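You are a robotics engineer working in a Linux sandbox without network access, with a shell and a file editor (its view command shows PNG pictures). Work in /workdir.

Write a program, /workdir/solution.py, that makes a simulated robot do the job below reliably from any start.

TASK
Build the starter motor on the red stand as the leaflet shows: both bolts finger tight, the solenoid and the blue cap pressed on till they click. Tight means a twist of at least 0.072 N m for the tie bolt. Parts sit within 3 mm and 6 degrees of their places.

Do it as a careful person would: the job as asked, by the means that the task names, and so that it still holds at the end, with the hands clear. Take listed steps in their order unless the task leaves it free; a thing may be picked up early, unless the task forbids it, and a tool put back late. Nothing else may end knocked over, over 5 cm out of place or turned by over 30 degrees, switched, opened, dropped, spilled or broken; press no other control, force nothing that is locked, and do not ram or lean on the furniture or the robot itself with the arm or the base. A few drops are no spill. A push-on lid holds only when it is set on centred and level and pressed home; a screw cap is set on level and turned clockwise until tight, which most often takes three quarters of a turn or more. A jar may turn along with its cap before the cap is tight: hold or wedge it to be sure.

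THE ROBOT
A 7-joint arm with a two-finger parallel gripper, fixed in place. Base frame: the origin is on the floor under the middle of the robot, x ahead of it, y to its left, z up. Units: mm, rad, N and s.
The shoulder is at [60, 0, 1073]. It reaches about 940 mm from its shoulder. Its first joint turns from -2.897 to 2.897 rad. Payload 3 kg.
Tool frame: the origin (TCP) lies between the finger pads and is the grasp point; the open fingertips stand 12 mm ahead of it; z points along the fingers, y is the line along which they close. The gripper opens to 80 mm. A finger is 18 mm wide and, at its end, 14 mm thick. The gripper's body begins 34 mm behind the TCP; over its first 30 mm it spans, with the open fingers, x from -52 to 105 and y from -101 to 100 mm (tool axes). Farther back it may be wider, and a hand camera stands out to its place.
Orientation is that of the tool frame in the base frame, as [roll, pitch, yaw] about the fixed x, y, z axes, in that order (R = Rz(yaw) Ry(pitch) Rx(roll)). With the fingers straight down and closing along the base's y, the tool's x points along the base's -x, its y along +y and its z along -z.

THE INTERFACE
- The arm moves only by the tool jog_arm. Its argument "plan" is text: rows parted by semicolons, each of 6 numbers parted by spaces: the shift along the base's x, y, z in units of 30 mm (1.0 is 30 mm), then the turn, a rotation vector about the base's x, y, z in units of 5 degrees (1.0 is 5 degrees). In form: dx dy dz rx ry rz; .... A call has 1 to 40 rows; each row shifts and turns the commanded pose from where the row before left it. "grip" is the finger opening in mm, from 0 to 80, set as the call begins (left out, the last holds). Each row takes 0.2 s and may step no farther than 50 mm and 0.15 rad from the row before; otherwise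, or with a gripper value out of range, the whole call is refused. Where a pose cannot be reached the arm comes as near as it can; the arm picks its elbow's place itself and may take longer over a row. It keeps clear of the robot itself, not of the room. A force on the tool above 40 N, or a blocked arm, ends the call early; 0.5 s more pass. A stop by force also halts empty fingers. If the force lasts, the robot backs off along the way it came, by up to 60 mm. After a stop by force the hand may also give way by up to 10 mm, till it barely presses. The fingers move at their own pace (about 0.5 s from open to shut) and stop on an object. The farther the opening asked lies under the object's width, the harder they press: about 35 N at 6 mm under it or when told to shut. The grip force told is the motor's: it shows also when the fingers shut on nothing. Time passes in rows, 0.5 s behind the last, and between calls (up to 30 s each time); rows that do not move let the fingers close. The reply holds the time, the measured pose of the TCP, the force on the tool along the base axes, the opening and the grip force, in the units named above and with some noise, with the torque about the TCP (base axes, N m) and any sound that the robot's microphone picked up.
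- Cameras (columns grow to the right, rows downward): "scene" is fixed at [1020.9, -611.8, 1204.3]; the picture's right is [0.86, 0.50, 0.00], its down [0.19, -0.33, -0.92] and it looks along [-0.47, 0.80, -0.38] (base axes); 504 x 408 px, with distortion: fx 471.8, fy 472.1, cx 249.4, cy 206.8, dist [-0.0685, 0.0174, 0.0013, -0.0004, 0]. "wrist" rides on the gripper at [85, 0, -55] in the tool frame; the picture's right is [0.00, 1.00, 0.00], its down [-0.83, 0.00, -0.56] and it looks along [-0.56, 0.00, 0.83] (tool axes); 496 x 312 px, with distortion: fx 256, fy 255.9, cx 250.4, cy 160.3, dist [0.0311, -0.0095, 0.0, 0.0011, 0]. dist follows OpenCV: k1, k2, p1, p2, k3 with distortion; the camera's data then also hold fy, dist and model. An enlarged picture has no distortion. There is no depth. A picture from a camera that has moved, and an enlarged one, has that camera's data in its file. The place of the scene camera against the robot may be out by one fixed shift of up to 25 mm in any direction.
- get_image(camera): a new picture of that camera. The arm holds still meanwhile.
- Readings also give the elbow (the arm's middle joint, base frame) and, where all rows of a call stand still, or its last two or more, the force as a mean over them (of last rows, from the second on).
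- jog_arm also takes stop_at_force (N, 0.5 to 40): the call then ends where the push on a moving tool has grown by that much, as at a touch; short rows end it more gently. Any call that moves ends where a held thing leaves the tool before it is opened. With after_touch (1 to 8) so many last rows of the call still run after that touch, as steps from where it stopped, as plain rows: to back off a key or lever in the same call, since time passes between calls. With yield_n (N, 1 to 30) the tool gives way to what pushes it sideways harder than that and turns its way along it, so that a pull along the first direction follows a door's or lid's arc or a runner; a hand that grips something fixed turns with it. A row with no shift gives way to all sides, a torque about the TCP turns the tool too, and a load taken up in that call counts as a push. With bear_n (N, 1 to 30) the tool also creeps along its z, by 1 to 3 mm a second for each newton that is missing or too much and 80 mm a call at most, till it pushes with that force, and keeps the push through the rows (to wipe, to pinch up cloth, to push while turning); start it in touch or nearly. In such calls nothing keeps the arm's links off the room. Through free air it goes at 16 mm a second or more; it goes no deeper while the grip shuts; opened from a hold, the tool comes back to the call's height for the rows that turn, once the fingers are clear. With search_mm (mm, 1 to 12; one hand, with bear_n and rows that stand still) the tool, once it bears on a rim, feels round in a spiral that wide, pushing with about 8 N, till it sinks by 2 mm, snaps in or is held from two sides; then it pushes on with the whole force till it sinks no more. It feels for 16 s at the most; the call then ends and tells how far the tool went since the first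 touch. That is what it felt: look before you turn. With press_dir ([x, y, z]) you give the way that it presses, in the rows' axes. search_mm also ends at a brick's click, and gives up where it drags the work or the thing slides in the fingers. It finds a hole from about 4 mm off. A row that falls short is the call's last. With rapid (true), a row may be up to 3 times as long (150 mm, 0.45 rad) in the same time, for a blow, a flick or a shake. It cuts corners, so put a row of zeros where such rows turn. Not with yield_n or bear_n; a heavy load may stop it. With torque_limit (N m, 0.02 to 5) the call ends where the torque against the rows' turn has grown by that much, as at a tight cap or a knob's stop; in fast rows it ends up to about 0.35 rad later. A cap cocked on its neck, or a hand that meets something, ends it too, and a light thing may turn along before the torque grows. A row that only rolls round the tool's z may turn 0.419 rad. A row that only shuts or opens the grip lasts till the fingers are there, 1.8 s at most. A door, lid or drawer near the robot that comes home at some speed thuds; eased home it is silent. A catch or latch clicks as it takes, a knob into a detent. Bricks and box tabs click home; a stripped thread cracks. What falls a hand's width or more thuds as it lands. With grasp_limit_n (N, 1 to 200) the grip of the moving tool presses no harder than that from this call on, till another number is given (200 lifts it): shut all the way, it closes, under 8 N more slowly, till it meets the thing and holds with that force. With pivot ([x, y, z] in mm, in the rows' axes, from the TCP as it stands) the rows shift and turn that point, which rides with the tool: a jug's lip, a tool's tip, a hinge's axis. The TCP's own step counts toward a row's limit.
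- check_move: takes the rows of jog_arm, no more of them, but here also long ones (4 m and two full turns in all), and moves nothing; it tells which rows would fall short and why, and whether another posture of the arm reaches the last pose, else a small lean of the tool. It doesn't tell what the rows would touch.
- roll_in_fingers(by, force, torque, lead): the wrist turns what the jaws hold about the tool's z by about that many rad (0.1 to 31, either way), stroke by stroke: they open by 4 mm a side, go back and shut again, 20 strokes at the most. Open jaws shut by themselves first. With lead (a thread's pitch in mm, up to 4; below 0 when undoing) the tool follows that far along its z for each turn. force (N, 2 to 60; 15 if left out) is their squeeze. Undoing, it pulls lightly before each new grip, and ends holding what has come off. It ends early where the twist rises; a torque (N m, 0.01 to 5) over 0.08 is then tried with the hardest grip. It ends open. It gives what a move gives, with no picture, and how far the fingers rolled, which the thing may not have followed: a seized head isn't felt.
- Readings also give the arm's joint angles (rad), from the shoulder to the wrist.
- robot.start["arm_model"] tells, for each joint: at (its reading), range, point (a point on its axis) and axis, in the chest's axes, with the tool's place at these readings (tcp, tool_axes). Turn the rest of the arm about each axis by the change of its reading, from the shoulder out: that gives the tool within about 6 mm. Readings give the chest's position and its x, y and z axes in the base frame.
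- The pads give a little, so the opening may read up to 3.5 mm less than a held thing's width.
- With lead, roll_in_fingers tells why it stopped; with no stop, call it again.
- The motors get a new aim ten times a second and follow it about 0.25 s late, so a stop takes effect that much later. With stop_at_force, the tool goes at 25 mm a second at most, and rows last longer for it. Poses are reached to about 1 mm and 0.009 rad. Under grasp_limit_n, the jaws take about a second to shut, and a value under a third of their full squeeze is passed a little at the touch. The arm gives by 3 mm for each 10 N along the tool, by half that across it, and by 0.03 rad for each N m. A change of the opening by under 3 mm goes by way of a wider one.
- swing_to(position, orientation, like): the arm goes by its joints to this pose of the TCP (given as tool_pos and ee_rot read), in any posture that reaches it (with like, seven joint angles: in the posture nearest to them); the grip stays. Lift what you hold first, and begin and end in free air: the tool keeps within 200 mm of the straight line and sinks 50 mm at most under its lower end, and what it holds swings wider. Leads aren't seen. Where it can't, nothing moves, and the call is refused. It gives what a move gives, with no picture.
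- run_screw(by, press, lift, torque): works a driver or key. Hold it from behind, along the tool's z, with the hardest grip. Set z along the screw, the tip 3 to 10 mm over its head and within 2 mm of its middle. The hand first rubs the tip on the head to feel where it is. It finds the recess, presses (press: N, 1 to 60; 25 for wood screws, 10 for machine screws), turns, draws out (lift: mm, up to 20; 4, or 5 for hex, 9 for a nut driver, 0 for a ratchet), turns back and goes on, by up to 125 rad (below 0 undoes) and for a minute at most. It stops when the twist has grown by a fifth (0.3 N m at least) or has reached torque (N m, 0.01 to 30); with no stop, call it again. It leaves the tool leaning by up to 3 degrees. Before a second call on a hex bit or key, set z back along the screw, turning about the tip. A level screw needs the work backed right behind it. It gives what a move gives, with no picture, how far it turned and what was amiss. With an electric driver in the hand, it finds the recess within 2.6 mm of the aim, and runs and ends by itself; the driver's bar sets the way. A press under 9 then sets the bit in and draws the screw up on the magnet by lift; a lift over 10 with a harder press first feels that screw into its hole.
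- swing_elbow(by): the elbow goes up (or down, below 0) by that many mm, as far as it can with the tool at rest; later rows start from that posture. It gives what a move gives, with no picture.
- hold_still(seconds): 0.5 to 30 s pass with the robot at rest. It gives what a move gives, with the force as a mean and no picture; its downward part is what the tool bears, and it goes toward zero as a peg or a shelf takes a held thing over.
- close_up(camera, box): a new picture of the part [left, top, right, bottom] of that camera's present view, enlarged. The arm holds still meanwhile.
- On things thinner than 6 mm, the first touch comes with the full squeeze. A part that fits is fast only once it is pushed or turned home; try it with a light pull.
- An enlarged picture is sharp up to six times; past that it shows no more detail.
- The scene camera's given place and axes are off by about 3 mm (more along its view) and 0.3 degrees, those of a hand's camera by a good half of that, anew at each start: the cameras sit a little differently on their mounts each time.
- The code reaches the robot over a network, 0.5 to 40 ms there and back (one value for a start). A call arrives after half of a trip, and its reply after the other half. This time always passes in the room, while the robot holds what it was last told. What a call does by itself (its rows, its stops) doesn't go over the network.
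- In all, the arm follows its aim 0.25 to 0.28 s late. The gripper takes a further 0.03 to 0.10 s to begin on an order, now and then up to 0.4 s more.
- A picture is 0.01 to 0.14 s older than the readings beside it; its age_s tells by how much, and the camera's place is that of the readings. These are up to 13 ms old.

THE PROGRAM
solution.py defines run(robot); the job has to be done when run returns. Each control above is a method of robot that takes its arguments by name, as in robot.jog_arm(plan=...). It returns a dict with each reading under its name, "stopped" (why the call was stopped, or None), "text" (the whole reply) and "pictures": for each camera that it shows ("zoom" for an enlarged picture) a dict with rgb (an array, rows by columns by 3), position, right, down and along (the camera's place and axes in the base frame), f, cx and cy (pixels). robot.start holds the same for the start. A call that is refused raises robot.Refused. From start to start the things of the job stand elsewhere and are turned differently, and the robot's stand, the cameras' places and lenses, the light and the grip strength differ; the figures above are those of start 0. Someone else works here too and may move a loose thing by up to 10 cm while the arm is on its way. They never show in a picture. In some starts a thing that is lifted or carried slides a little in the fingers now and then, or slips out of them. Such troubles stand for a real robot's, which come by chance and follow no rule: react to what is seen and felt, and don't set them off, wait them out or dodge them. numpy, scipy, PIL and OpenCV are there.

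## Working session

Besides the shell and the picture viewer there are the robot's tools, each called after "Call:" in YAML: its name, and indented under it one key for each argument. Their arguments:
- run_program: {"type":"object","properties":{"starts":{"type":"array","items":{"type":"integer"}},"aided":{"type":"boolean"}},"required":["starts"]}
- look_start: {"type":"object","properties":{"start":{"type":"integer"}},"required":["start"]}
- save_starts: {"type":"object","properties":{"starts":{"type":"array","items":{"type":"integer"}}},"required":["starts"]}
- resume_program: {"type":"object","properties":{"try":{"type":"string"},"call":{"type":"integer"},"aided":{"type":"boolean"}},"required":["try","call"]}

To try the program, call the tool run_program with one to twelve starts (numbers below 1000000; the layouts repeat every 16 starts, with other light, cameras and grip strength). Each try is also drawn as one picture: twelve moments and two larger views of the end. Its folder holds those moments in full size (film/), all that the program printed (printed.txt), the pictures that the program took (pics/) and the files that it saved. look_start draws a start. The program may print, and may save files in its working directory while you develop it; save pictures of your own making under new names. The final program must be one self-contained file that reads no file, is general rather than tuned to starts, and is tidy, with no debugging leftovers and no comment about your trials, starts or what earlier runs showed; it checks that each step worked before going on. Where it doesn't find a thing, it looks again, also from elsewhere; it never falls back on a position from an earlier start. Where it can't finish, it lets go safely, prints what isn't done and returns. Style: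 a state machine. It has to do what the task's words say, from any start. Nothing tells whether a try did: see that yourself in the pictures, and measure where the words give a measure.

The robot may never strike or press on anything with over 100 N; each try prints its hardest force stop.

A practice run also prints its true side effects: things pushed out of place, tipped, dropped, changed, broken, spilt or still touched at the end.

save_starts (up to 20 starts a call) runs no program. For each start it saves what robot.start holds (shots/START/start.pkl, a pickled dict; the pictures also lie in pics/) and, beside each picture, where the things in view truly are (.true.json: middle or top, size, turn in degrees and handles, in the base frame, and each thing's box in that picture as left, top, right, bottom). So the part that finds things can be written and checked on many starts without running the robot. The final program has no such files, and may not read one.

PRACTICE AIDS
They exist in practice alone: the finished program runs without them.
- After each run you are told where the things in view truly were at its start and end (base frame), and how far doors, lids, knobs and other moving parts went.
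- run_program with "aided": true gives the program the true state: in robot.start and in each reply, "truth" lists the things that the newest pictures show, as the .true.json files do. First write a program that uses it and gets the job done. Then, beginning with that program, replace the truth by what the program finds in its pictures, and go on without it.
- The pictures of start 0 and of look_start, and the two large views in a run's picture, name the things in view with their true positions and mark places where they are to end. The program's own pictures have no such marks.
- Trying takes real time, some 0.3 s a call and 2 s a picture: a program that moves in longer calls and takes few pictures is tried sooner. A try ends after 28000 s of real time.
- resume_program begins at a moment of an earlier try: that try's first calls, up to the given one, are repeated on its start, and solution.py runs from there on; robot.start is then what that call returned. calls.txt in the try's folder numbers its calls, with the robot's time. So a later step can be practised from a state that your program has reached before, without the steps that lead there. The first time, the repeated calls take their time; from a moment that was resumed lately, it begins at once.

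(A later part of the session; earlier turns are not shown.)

View /workdir/runs/051_start207/film.png

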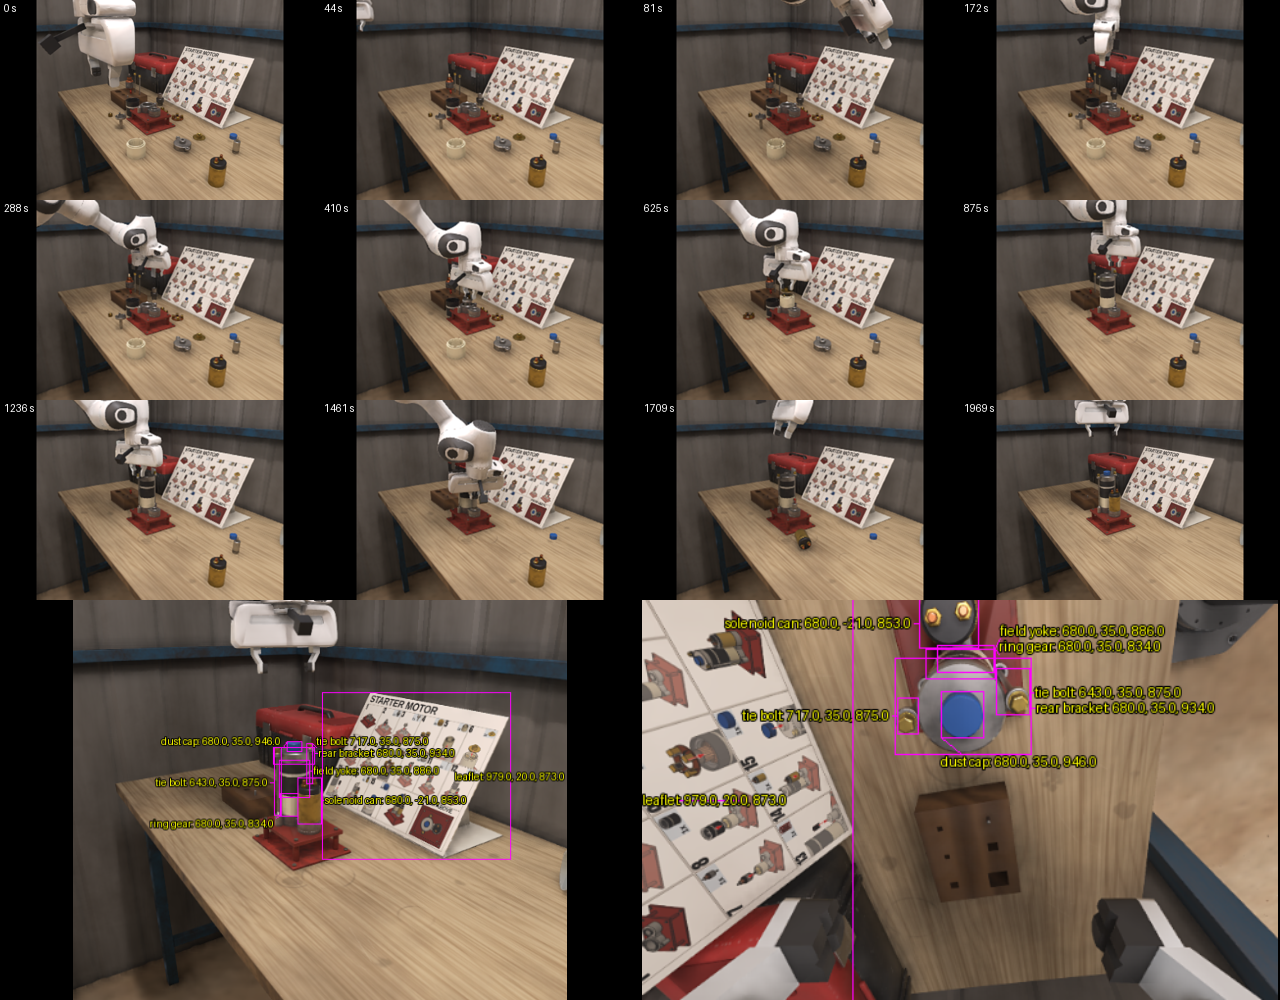

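View /workdir/runs/051_start202/film.png

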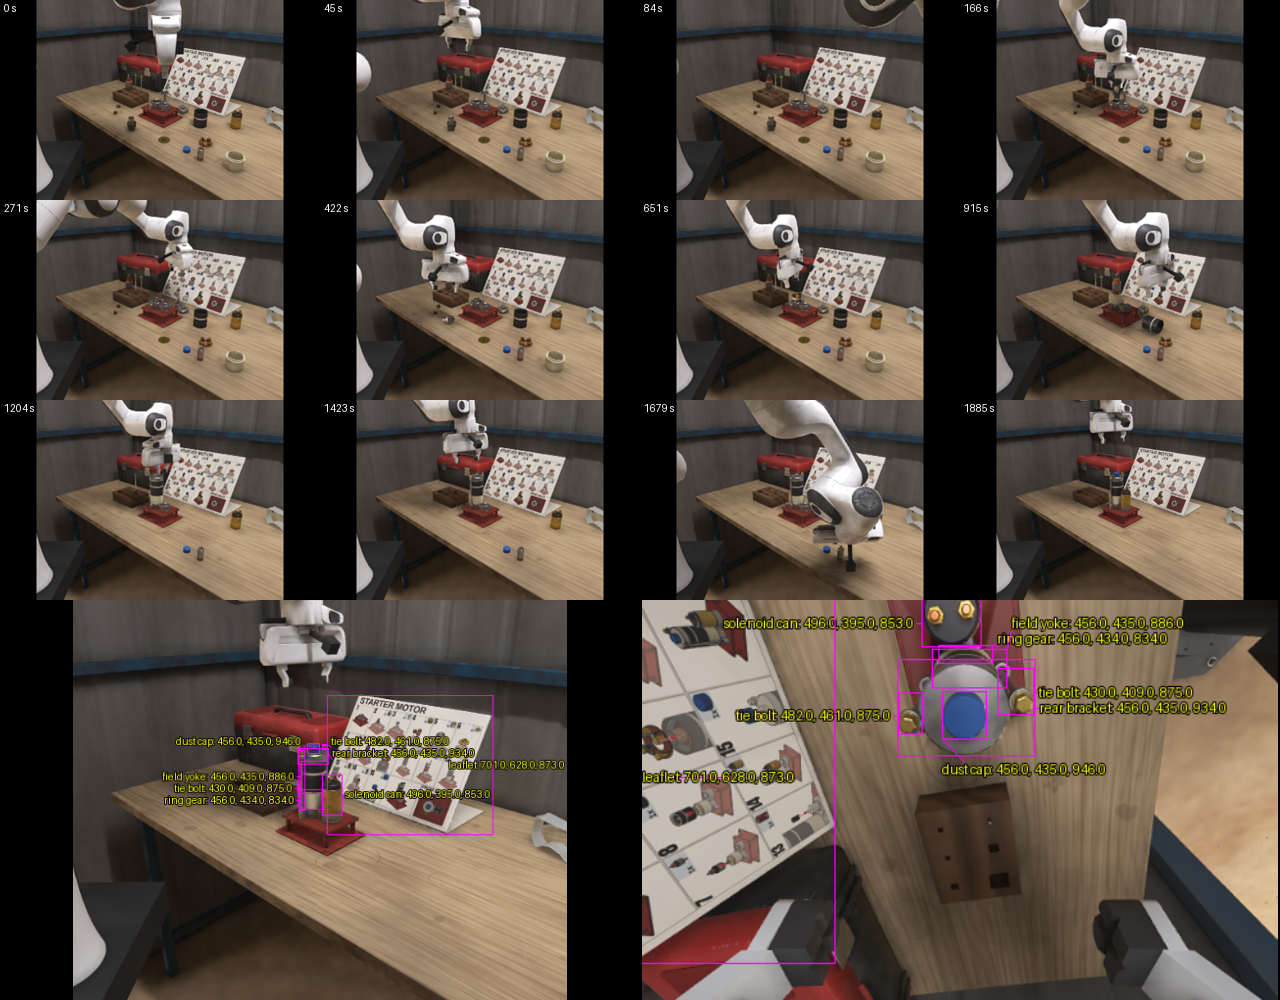

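View /workdir/runs/051_start208/film.png

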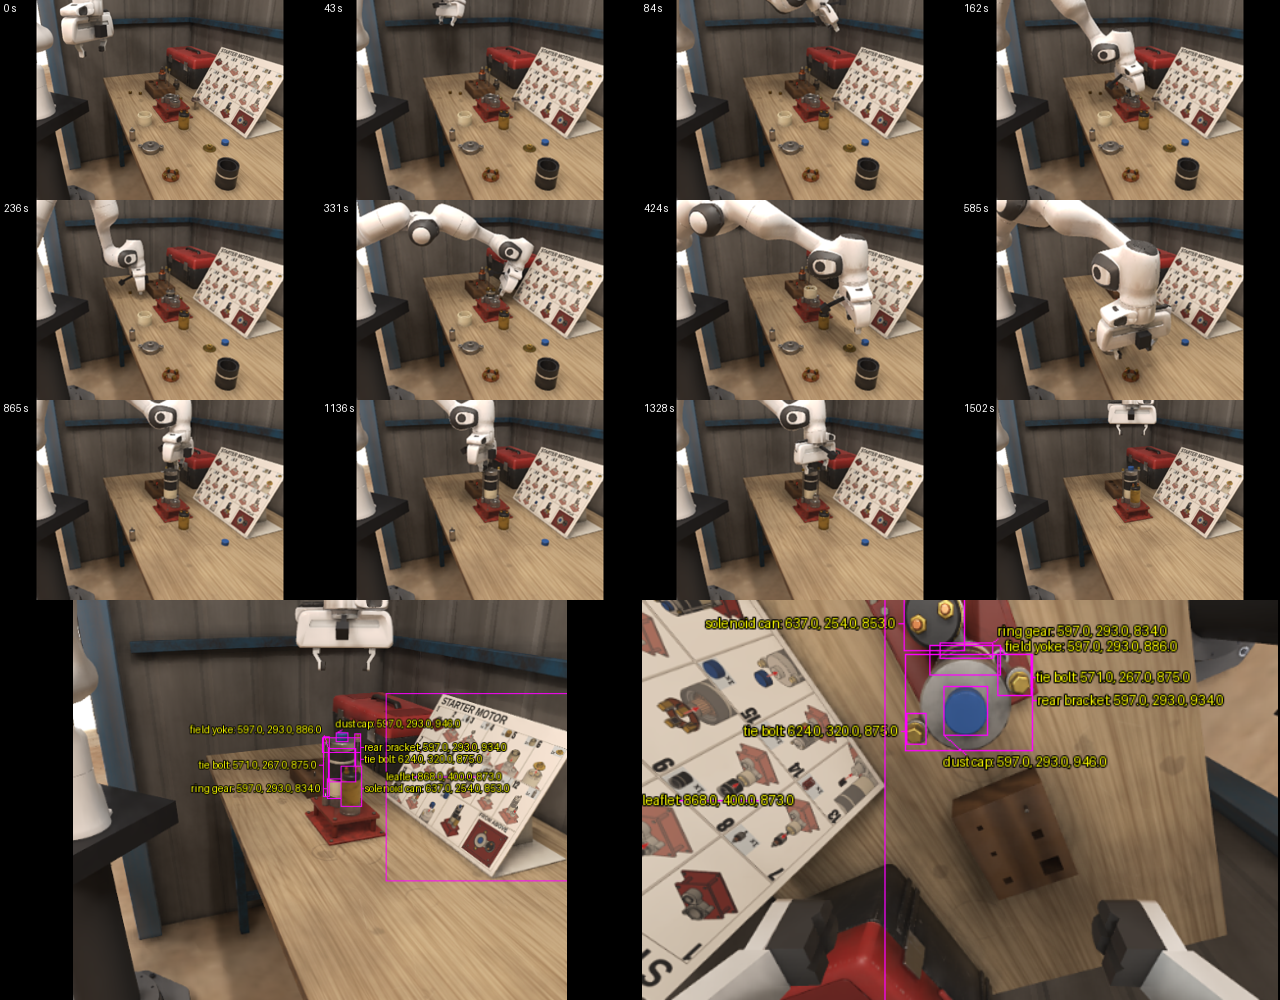

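```bash
cd /workdir; ls runs/051_start207/pics | head -8; cat runs/051_start207/pics/$(ls runs/051_start207/pics | grep json | sed -n 10p) | tr -d '\n ' | cut -c1-500
```

```text
000_scene.json
000_scene.png
000_wrist.json
000_wrist.png
002_wrist.json
002_wrist.png
003_scene.json
003_scene.png
{"position":[532.1,11.8,891.2],"right":[-0.028,0.9996,0.0015],"down":[0.3757,0.0092,0.9267],"along":[0.9263,0.0266,-0.3758],"f":474.4,"cx":257.1,"cy":237.9,"age_s":0.079}
```

View /workdir/runs/051_start200/film.png

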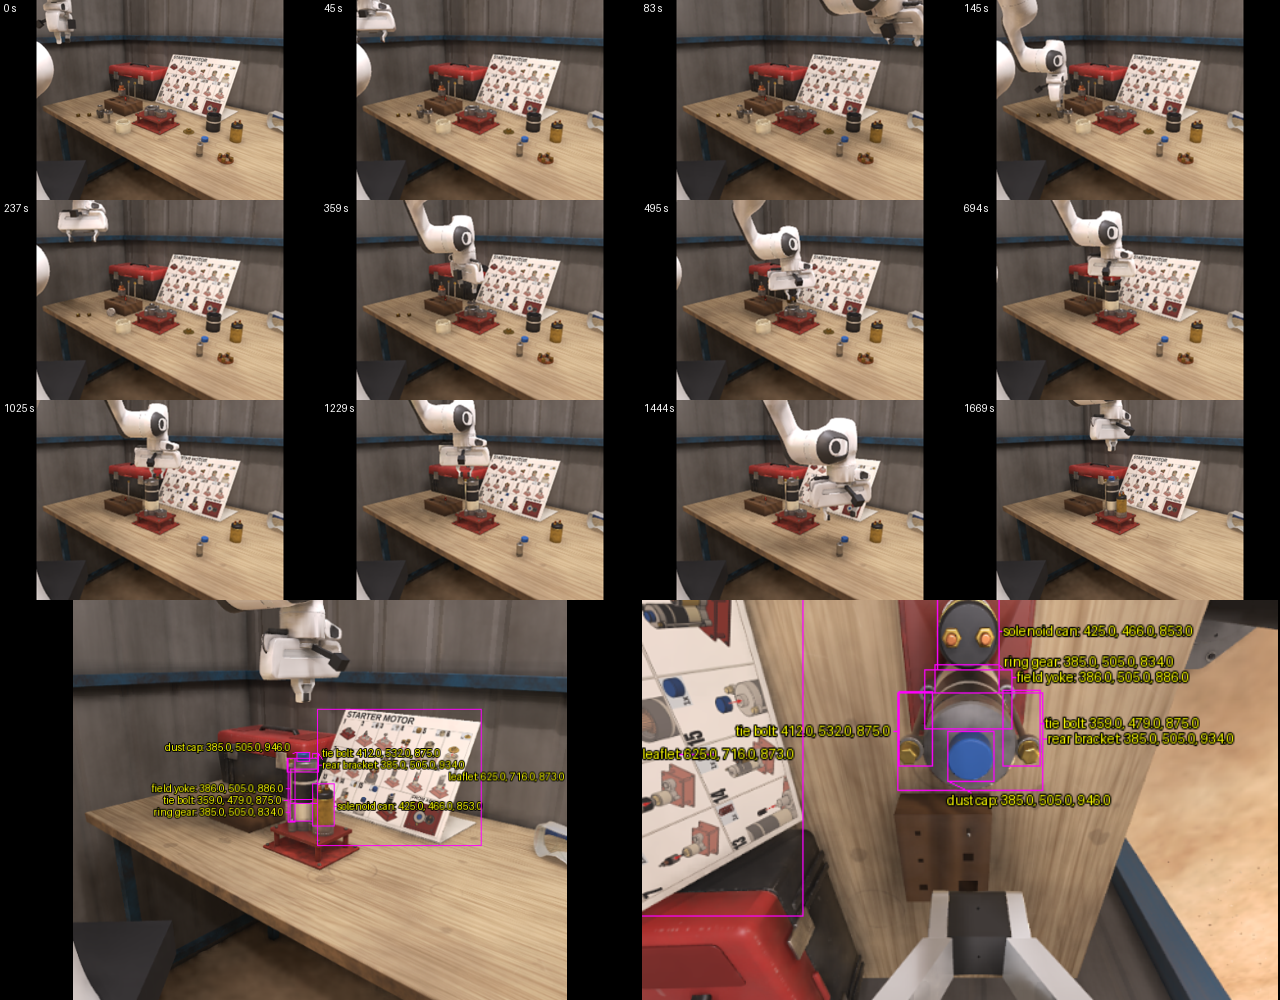

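View /workdir/runs/051_start201/film.png

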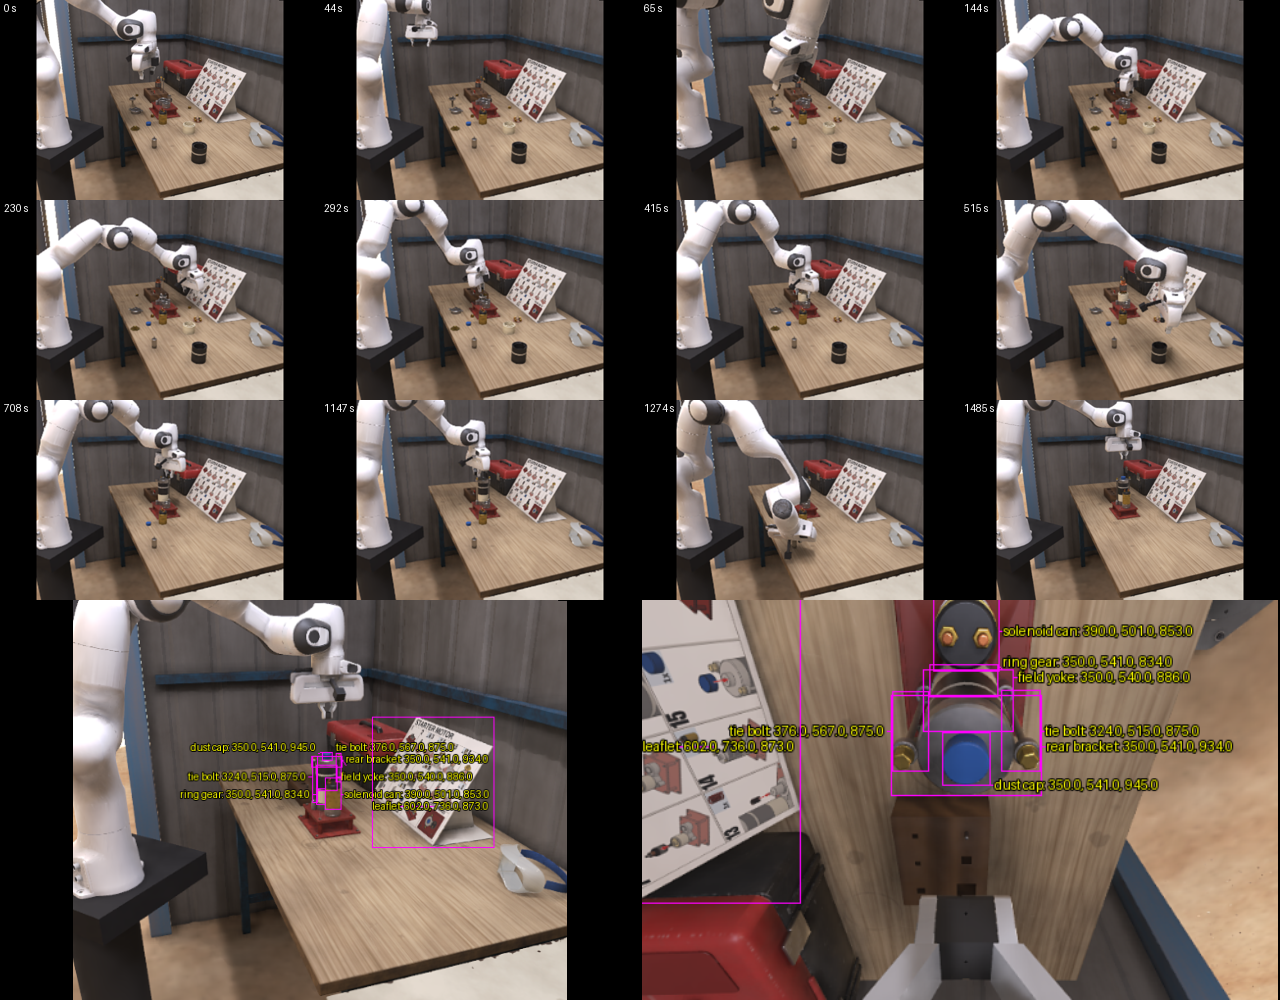

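View /workdir/runs/051_start203/film.png

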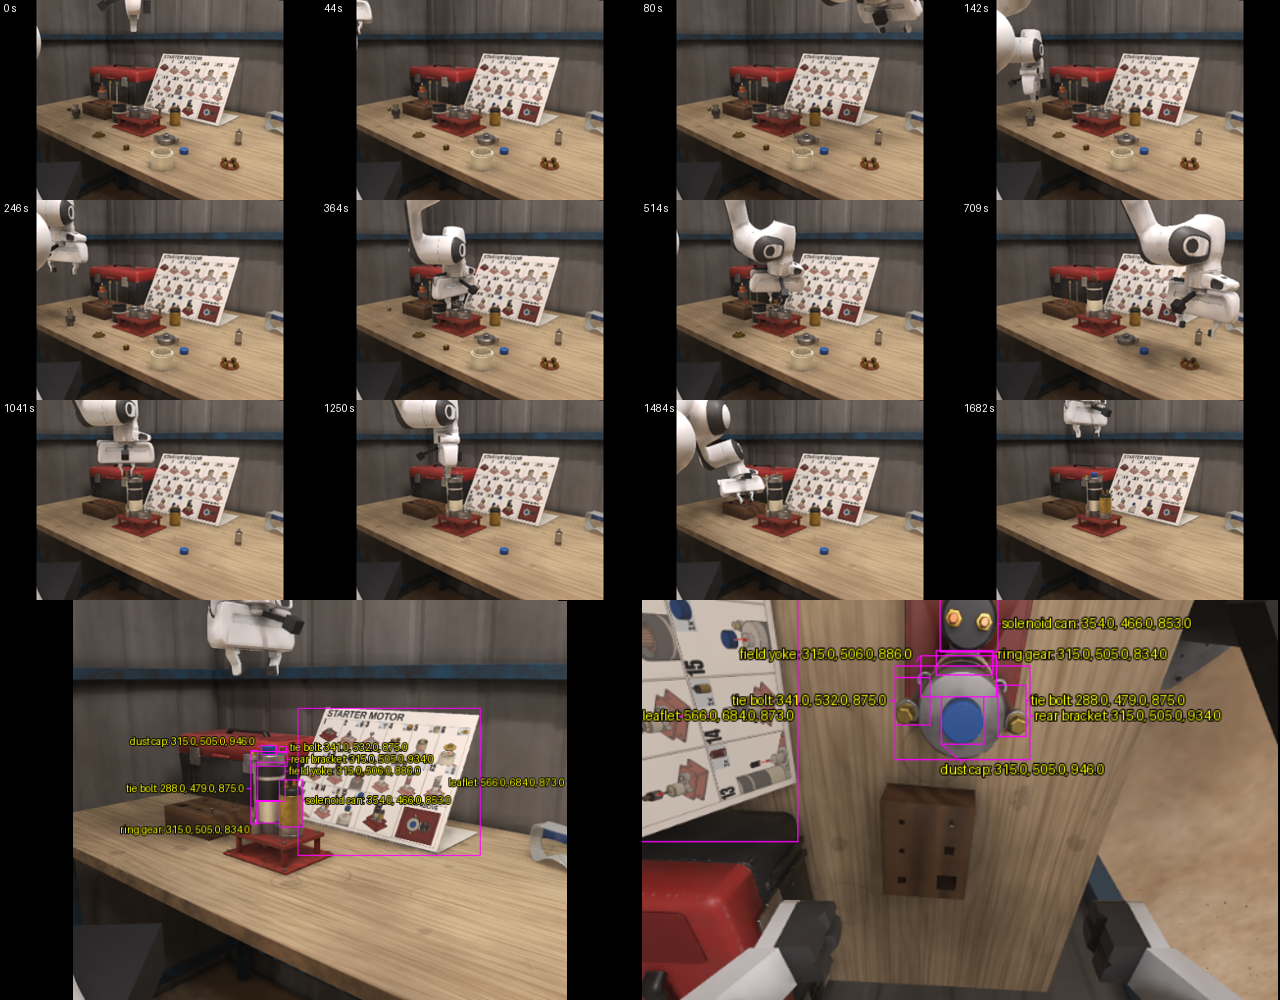

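View /workdir/runs/051_start204/film.png

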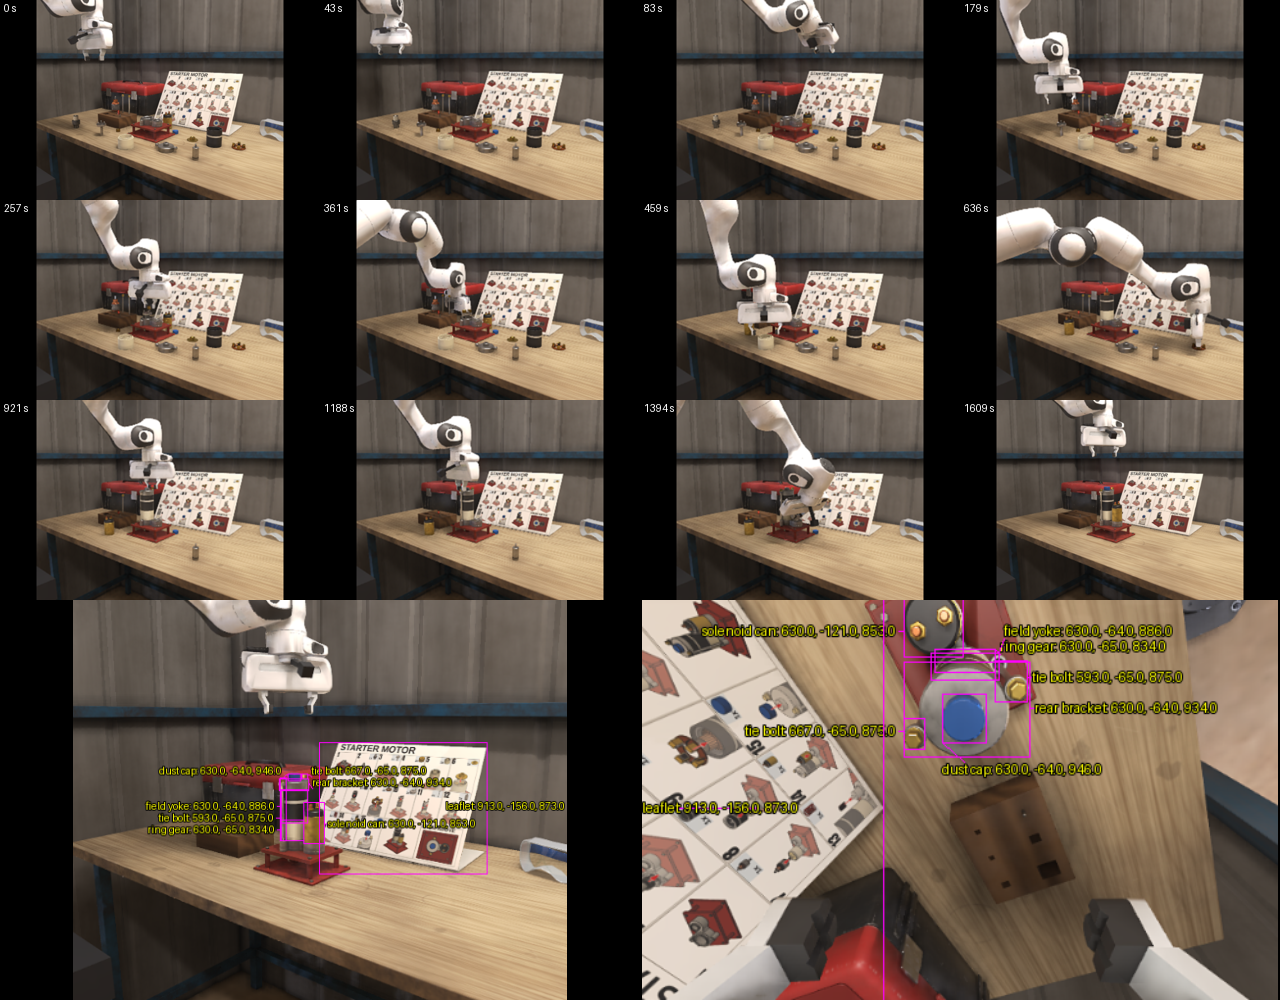

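View /workdir/runs/051_start205/film.png

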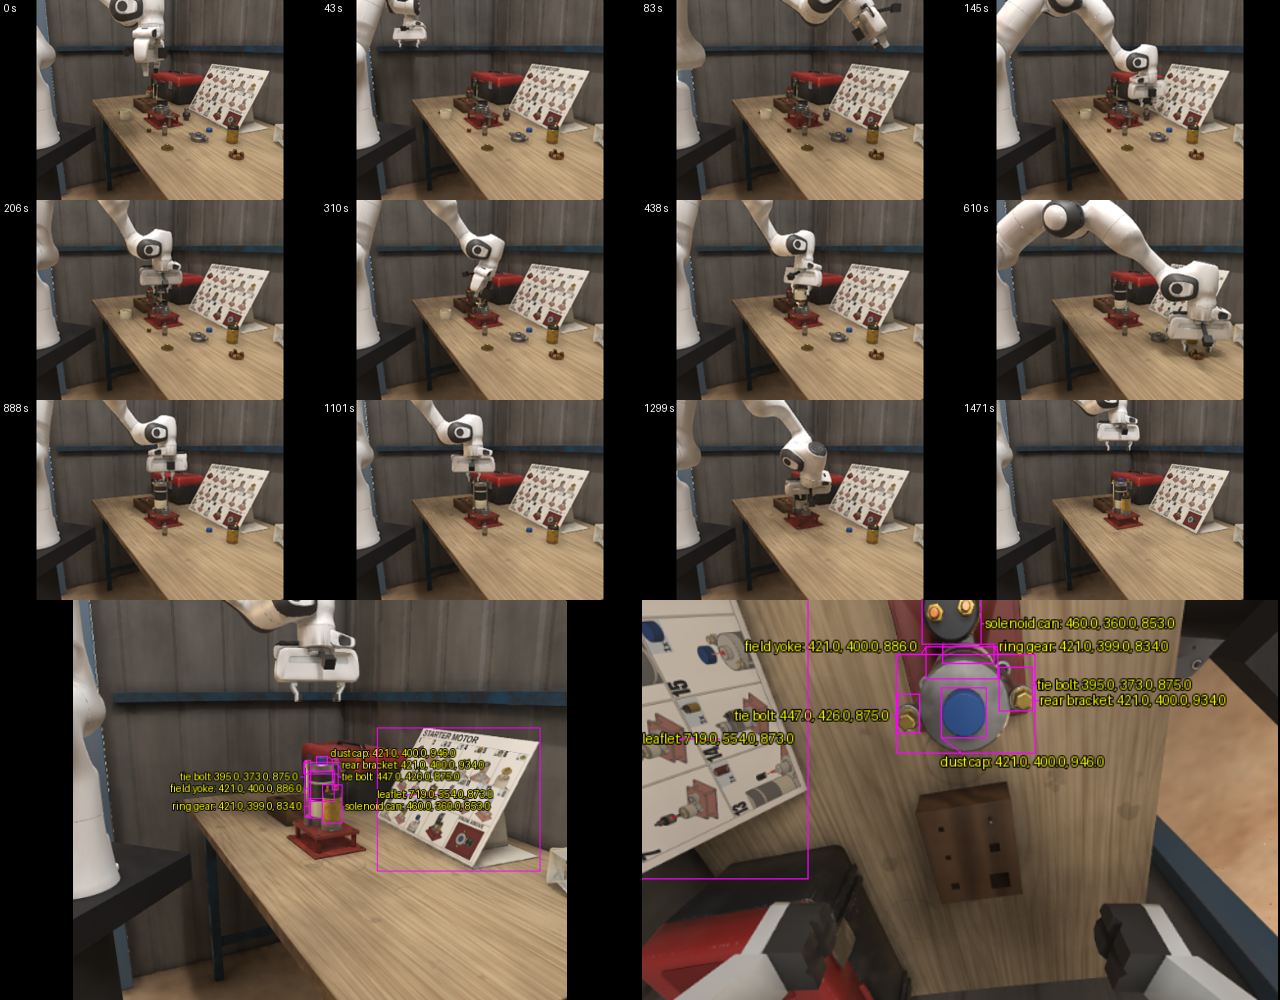

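View /workdir/runs/051_start209/film.png

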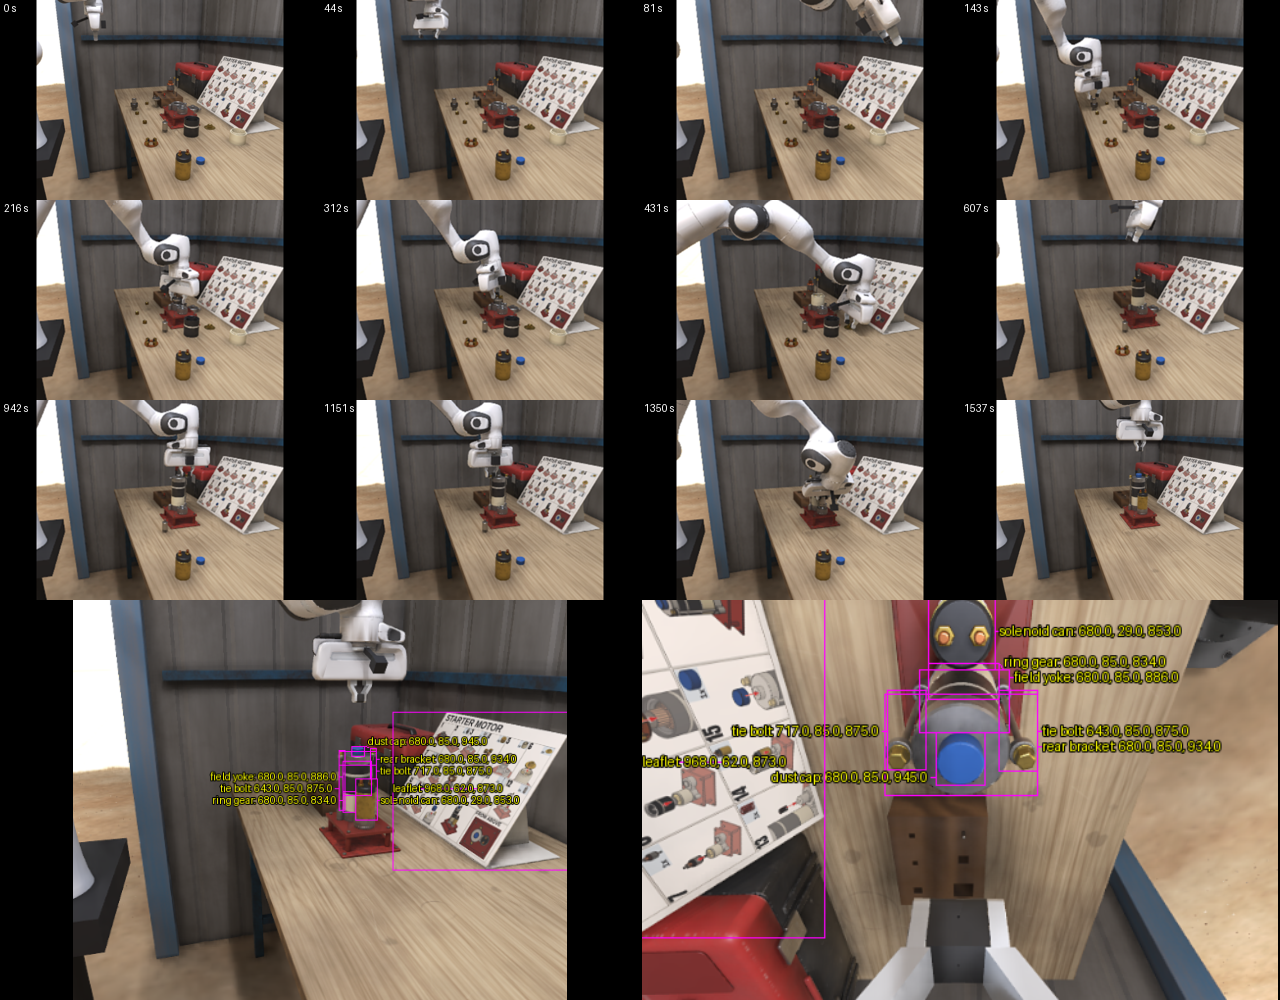

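```bash
cd /workdir; sed -n 1,40p solution.py; echo ...; grep -n "open(\|pickle\|truth\|imwrite\|\.save(\|os\.\|sys\." solution.py | head; grep -n "print(" solution.py; grep -n -i "start [0-9]\|trial\|earlier run\|debug\|TODO" solution.py | head; grep -n "#" solution.py | grep -v -- "-----\|=====" | cut -c1-170 | head -60
```

```text
"""Builds the starter motor on the red stand, as a state machine.

The parts are known by their shapes. Their outlines are fitted to the edges in the hand
camera's pictures: on the bench, in the fingers and once more on the motor.
Units are mm, N and s; angles are in degrees unless a name or comment says rad.
A pose is a 4 x 4 matrix in the base frame.
"""
import copy
import heapq
import itertools
from collections import Counter, defaultdict
from dataclasses import dataclass, field, replace
from functools import cache, cached_property, partial
from operator import itemgetter

import cv2
import numpy as np
from numpy.lib.stride_tricks import sliding_window_view
from scipy import linalg, ndimage
from scipy.interpolate import interp1d
from scipy.spatial import ConvexHull
from scipy.spatial.transform import Rotation


# ---------------------------------------------------------------------------- geometry

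def shift(x=0.0, y=0.0, z=0.0):
    pose = np.eye(4)
    pose[:3, 3] = x, y, z
    return pose


def turn(axis, degrees):
    i, j = {'x': (1, 2), 'y': (2, 0), 'z': (0, 1)}[axis]
    cos, sin = np.cos(np.radians(degrees)), np.sin(np.radians(degrees))
    pose = np.eye(4)
    pose[i, i], pose[i, j], pose[j, i], pose[j, j] = cos, -sin, sin, cos
    return pose


...
1954:            print(f'Stopped at the {self.step.kind.name}: {self.trouble}.')
1955:            print('Not done:', ', '.join(step.kind.name for step in self.steps))
1957:            print('The starter motor is built.')
1959:            print('Not confirmed:', doubt)
90:FAR = 350   # from here on, the camera does not show teeth and coils
179:        self.lead = (height - 2 * wire) / (2 * np.pi * turns)   # per rad
269:BENCH_HEIGHT = 740      # nominal; the stand's fit gives the true height
277:# The stand's frame: on the bench under the motor's axis, x towards the solenoid.
284:STAND_MARKS = [((31, 72), (26, 75), (19.4, 75)), ((23, 72), (15, 75), (11.4, 76))]     # circles on the two seats
289:# The wooden block's frame: on the bench under the armature's hole.
291:SPARE_HOLE = (0, -66, 22)   # a wider hole, in which the armature's foot comes to rest here
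305:    drop: float = 0         # held here, the part has to be let go this far above its place
313:    bands: list             # the first is for a standing part
314:    hue: tuple              # against that of the bench
315:    entry: float            # this far above its place it begins to engage
316:    period: float = 0       # it looks the same again after this turn; 0 if it is round
317:    notch: float = 3        # a turn that just shows
318:    reversible: bool = False    # it looks the same upside down
319:    keyed: bool = False     # the leaflet shows how it is to be turned
320:    flats: tuple = ()       # directions along which the fingers must close
321:    marks: tuple = ()       # circles (radius, height) by which it is told from afar
322:    rests_at: float = 0     # the height of its foot while it waits in the wooden block
368:        # Pins prop it up in pairs, along a line that lies half as far out as they do.
461:    parked: int = 0                                 # how often it has been put down on the way
462:    balked: list = field(default_factory=list)      # poses in which the hand did not get to it
502:    seat: tuple             # where the part's foot belongs, in the stand's frame
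504:    proud: float = 0        # it rests this much higher before it is fastened
551:COMPASS = circle(1, 0)[::2, :2].T   # eight directions of an edge, doubled
1007:CAMERA_SQUINT = 34.3    # between the fingers and the hand camera's axis
1009:PAD_MIDDLE = 3          # ahead of the TCP
1268:    X_RANGE, Y_RANGE = (-560, 660), (-260, 400)     # the part that is searched, in the stand's frame
1274:        self.clutter = np.zeros(self.chart.size[::-1], np.uint8)    # heights, on the chart
1432:            if kind is not BOLT:    # a lone straight edge counts for little
1497:# The hand's body, the box on its back, the camera, the camera's stalk, the wrist, its handle and its plug.
1505:AWKWARD = 30    # an errand's cost above which a detour is worth a thought
1557:    hand: np.ndarray    # its pose in the part's frame
1567:        depth = share * (band.high - band.low - 4) + 9 * abs(turn('y', tilt)[0]).sum()     # of the pads' middle
1594:    grip: np.ndarray = None     # the hand's pose in the part's frame
1595:    skew: np.ndarray = None     # from there, the hand's pose as it takes the part
1596:    opening: float = 0          # of the fingers as they come down
1597:    place: np.ndarray = None    # the part's pose at the end
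1598:    final: bool = False         # whether that is on the motor
1599:    anyhow: bool = False        # whether the part is just grabbed, and may turn as the fingers shut
1600:    drags: bool = False         # whether a stroke bears on top of the part, or pushes it from behind
1668:    if lean > 120:      # let go at a slant, it tips over by itself
1687:        if best.cost < AWKWARD or part.stands or best.part and part.kind is CAP:   # a cap tips back onto its top
1698:        sides = np.full((101, 101, 2), -99.0)   # how far the part reaches to either pad, in cells of 2 mm
1881:SURE_LEAD, GOOD_LEAD, FAINT_LEAD = 99, 1.5, 0.6     # scores of the places at which a lost part may be
1882:MOST_SAG = 40       # a part that has slipped, and was caught again, may hang this much lower
1883:LOWEST_RIM = 4      # a part that catches on a rim stops at least this far above its place
1927:        self.records = defaultdict(Counter)     # for each step: how often what has gone wrong
1929:        self.held = None        # the part's pose in the hand
1930:        self.source = None      # and where it was taken from
1931:        self.views = []         # pictures of the part that is about to be taken
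1932:        self.outlooks = []      # the bench as it looked at first
1933:        self.unsearched = []    # those outlooks from which a lost part has not been sought yet
1934:        self.leads = []         # where it may be
1935:        self.followed = []      # the leads that have been looked at
1936:        self.finds = []         # and what looked like the part there
1937:        self.upset = False      # whether the part that was fitted last may have been moved since
1938:        self.doubts = []        # what is done but could not be confirmed
1939:        self.trouble = None     # why the job was given up
2021:        heard = self.arm.sounds.split('pop')[-1]    # with a pop, a catch comes undone
2358:        if part.kind is BOLT and part.stands and self.way_to_seat(part) < 10:     # its thread may have caught
```

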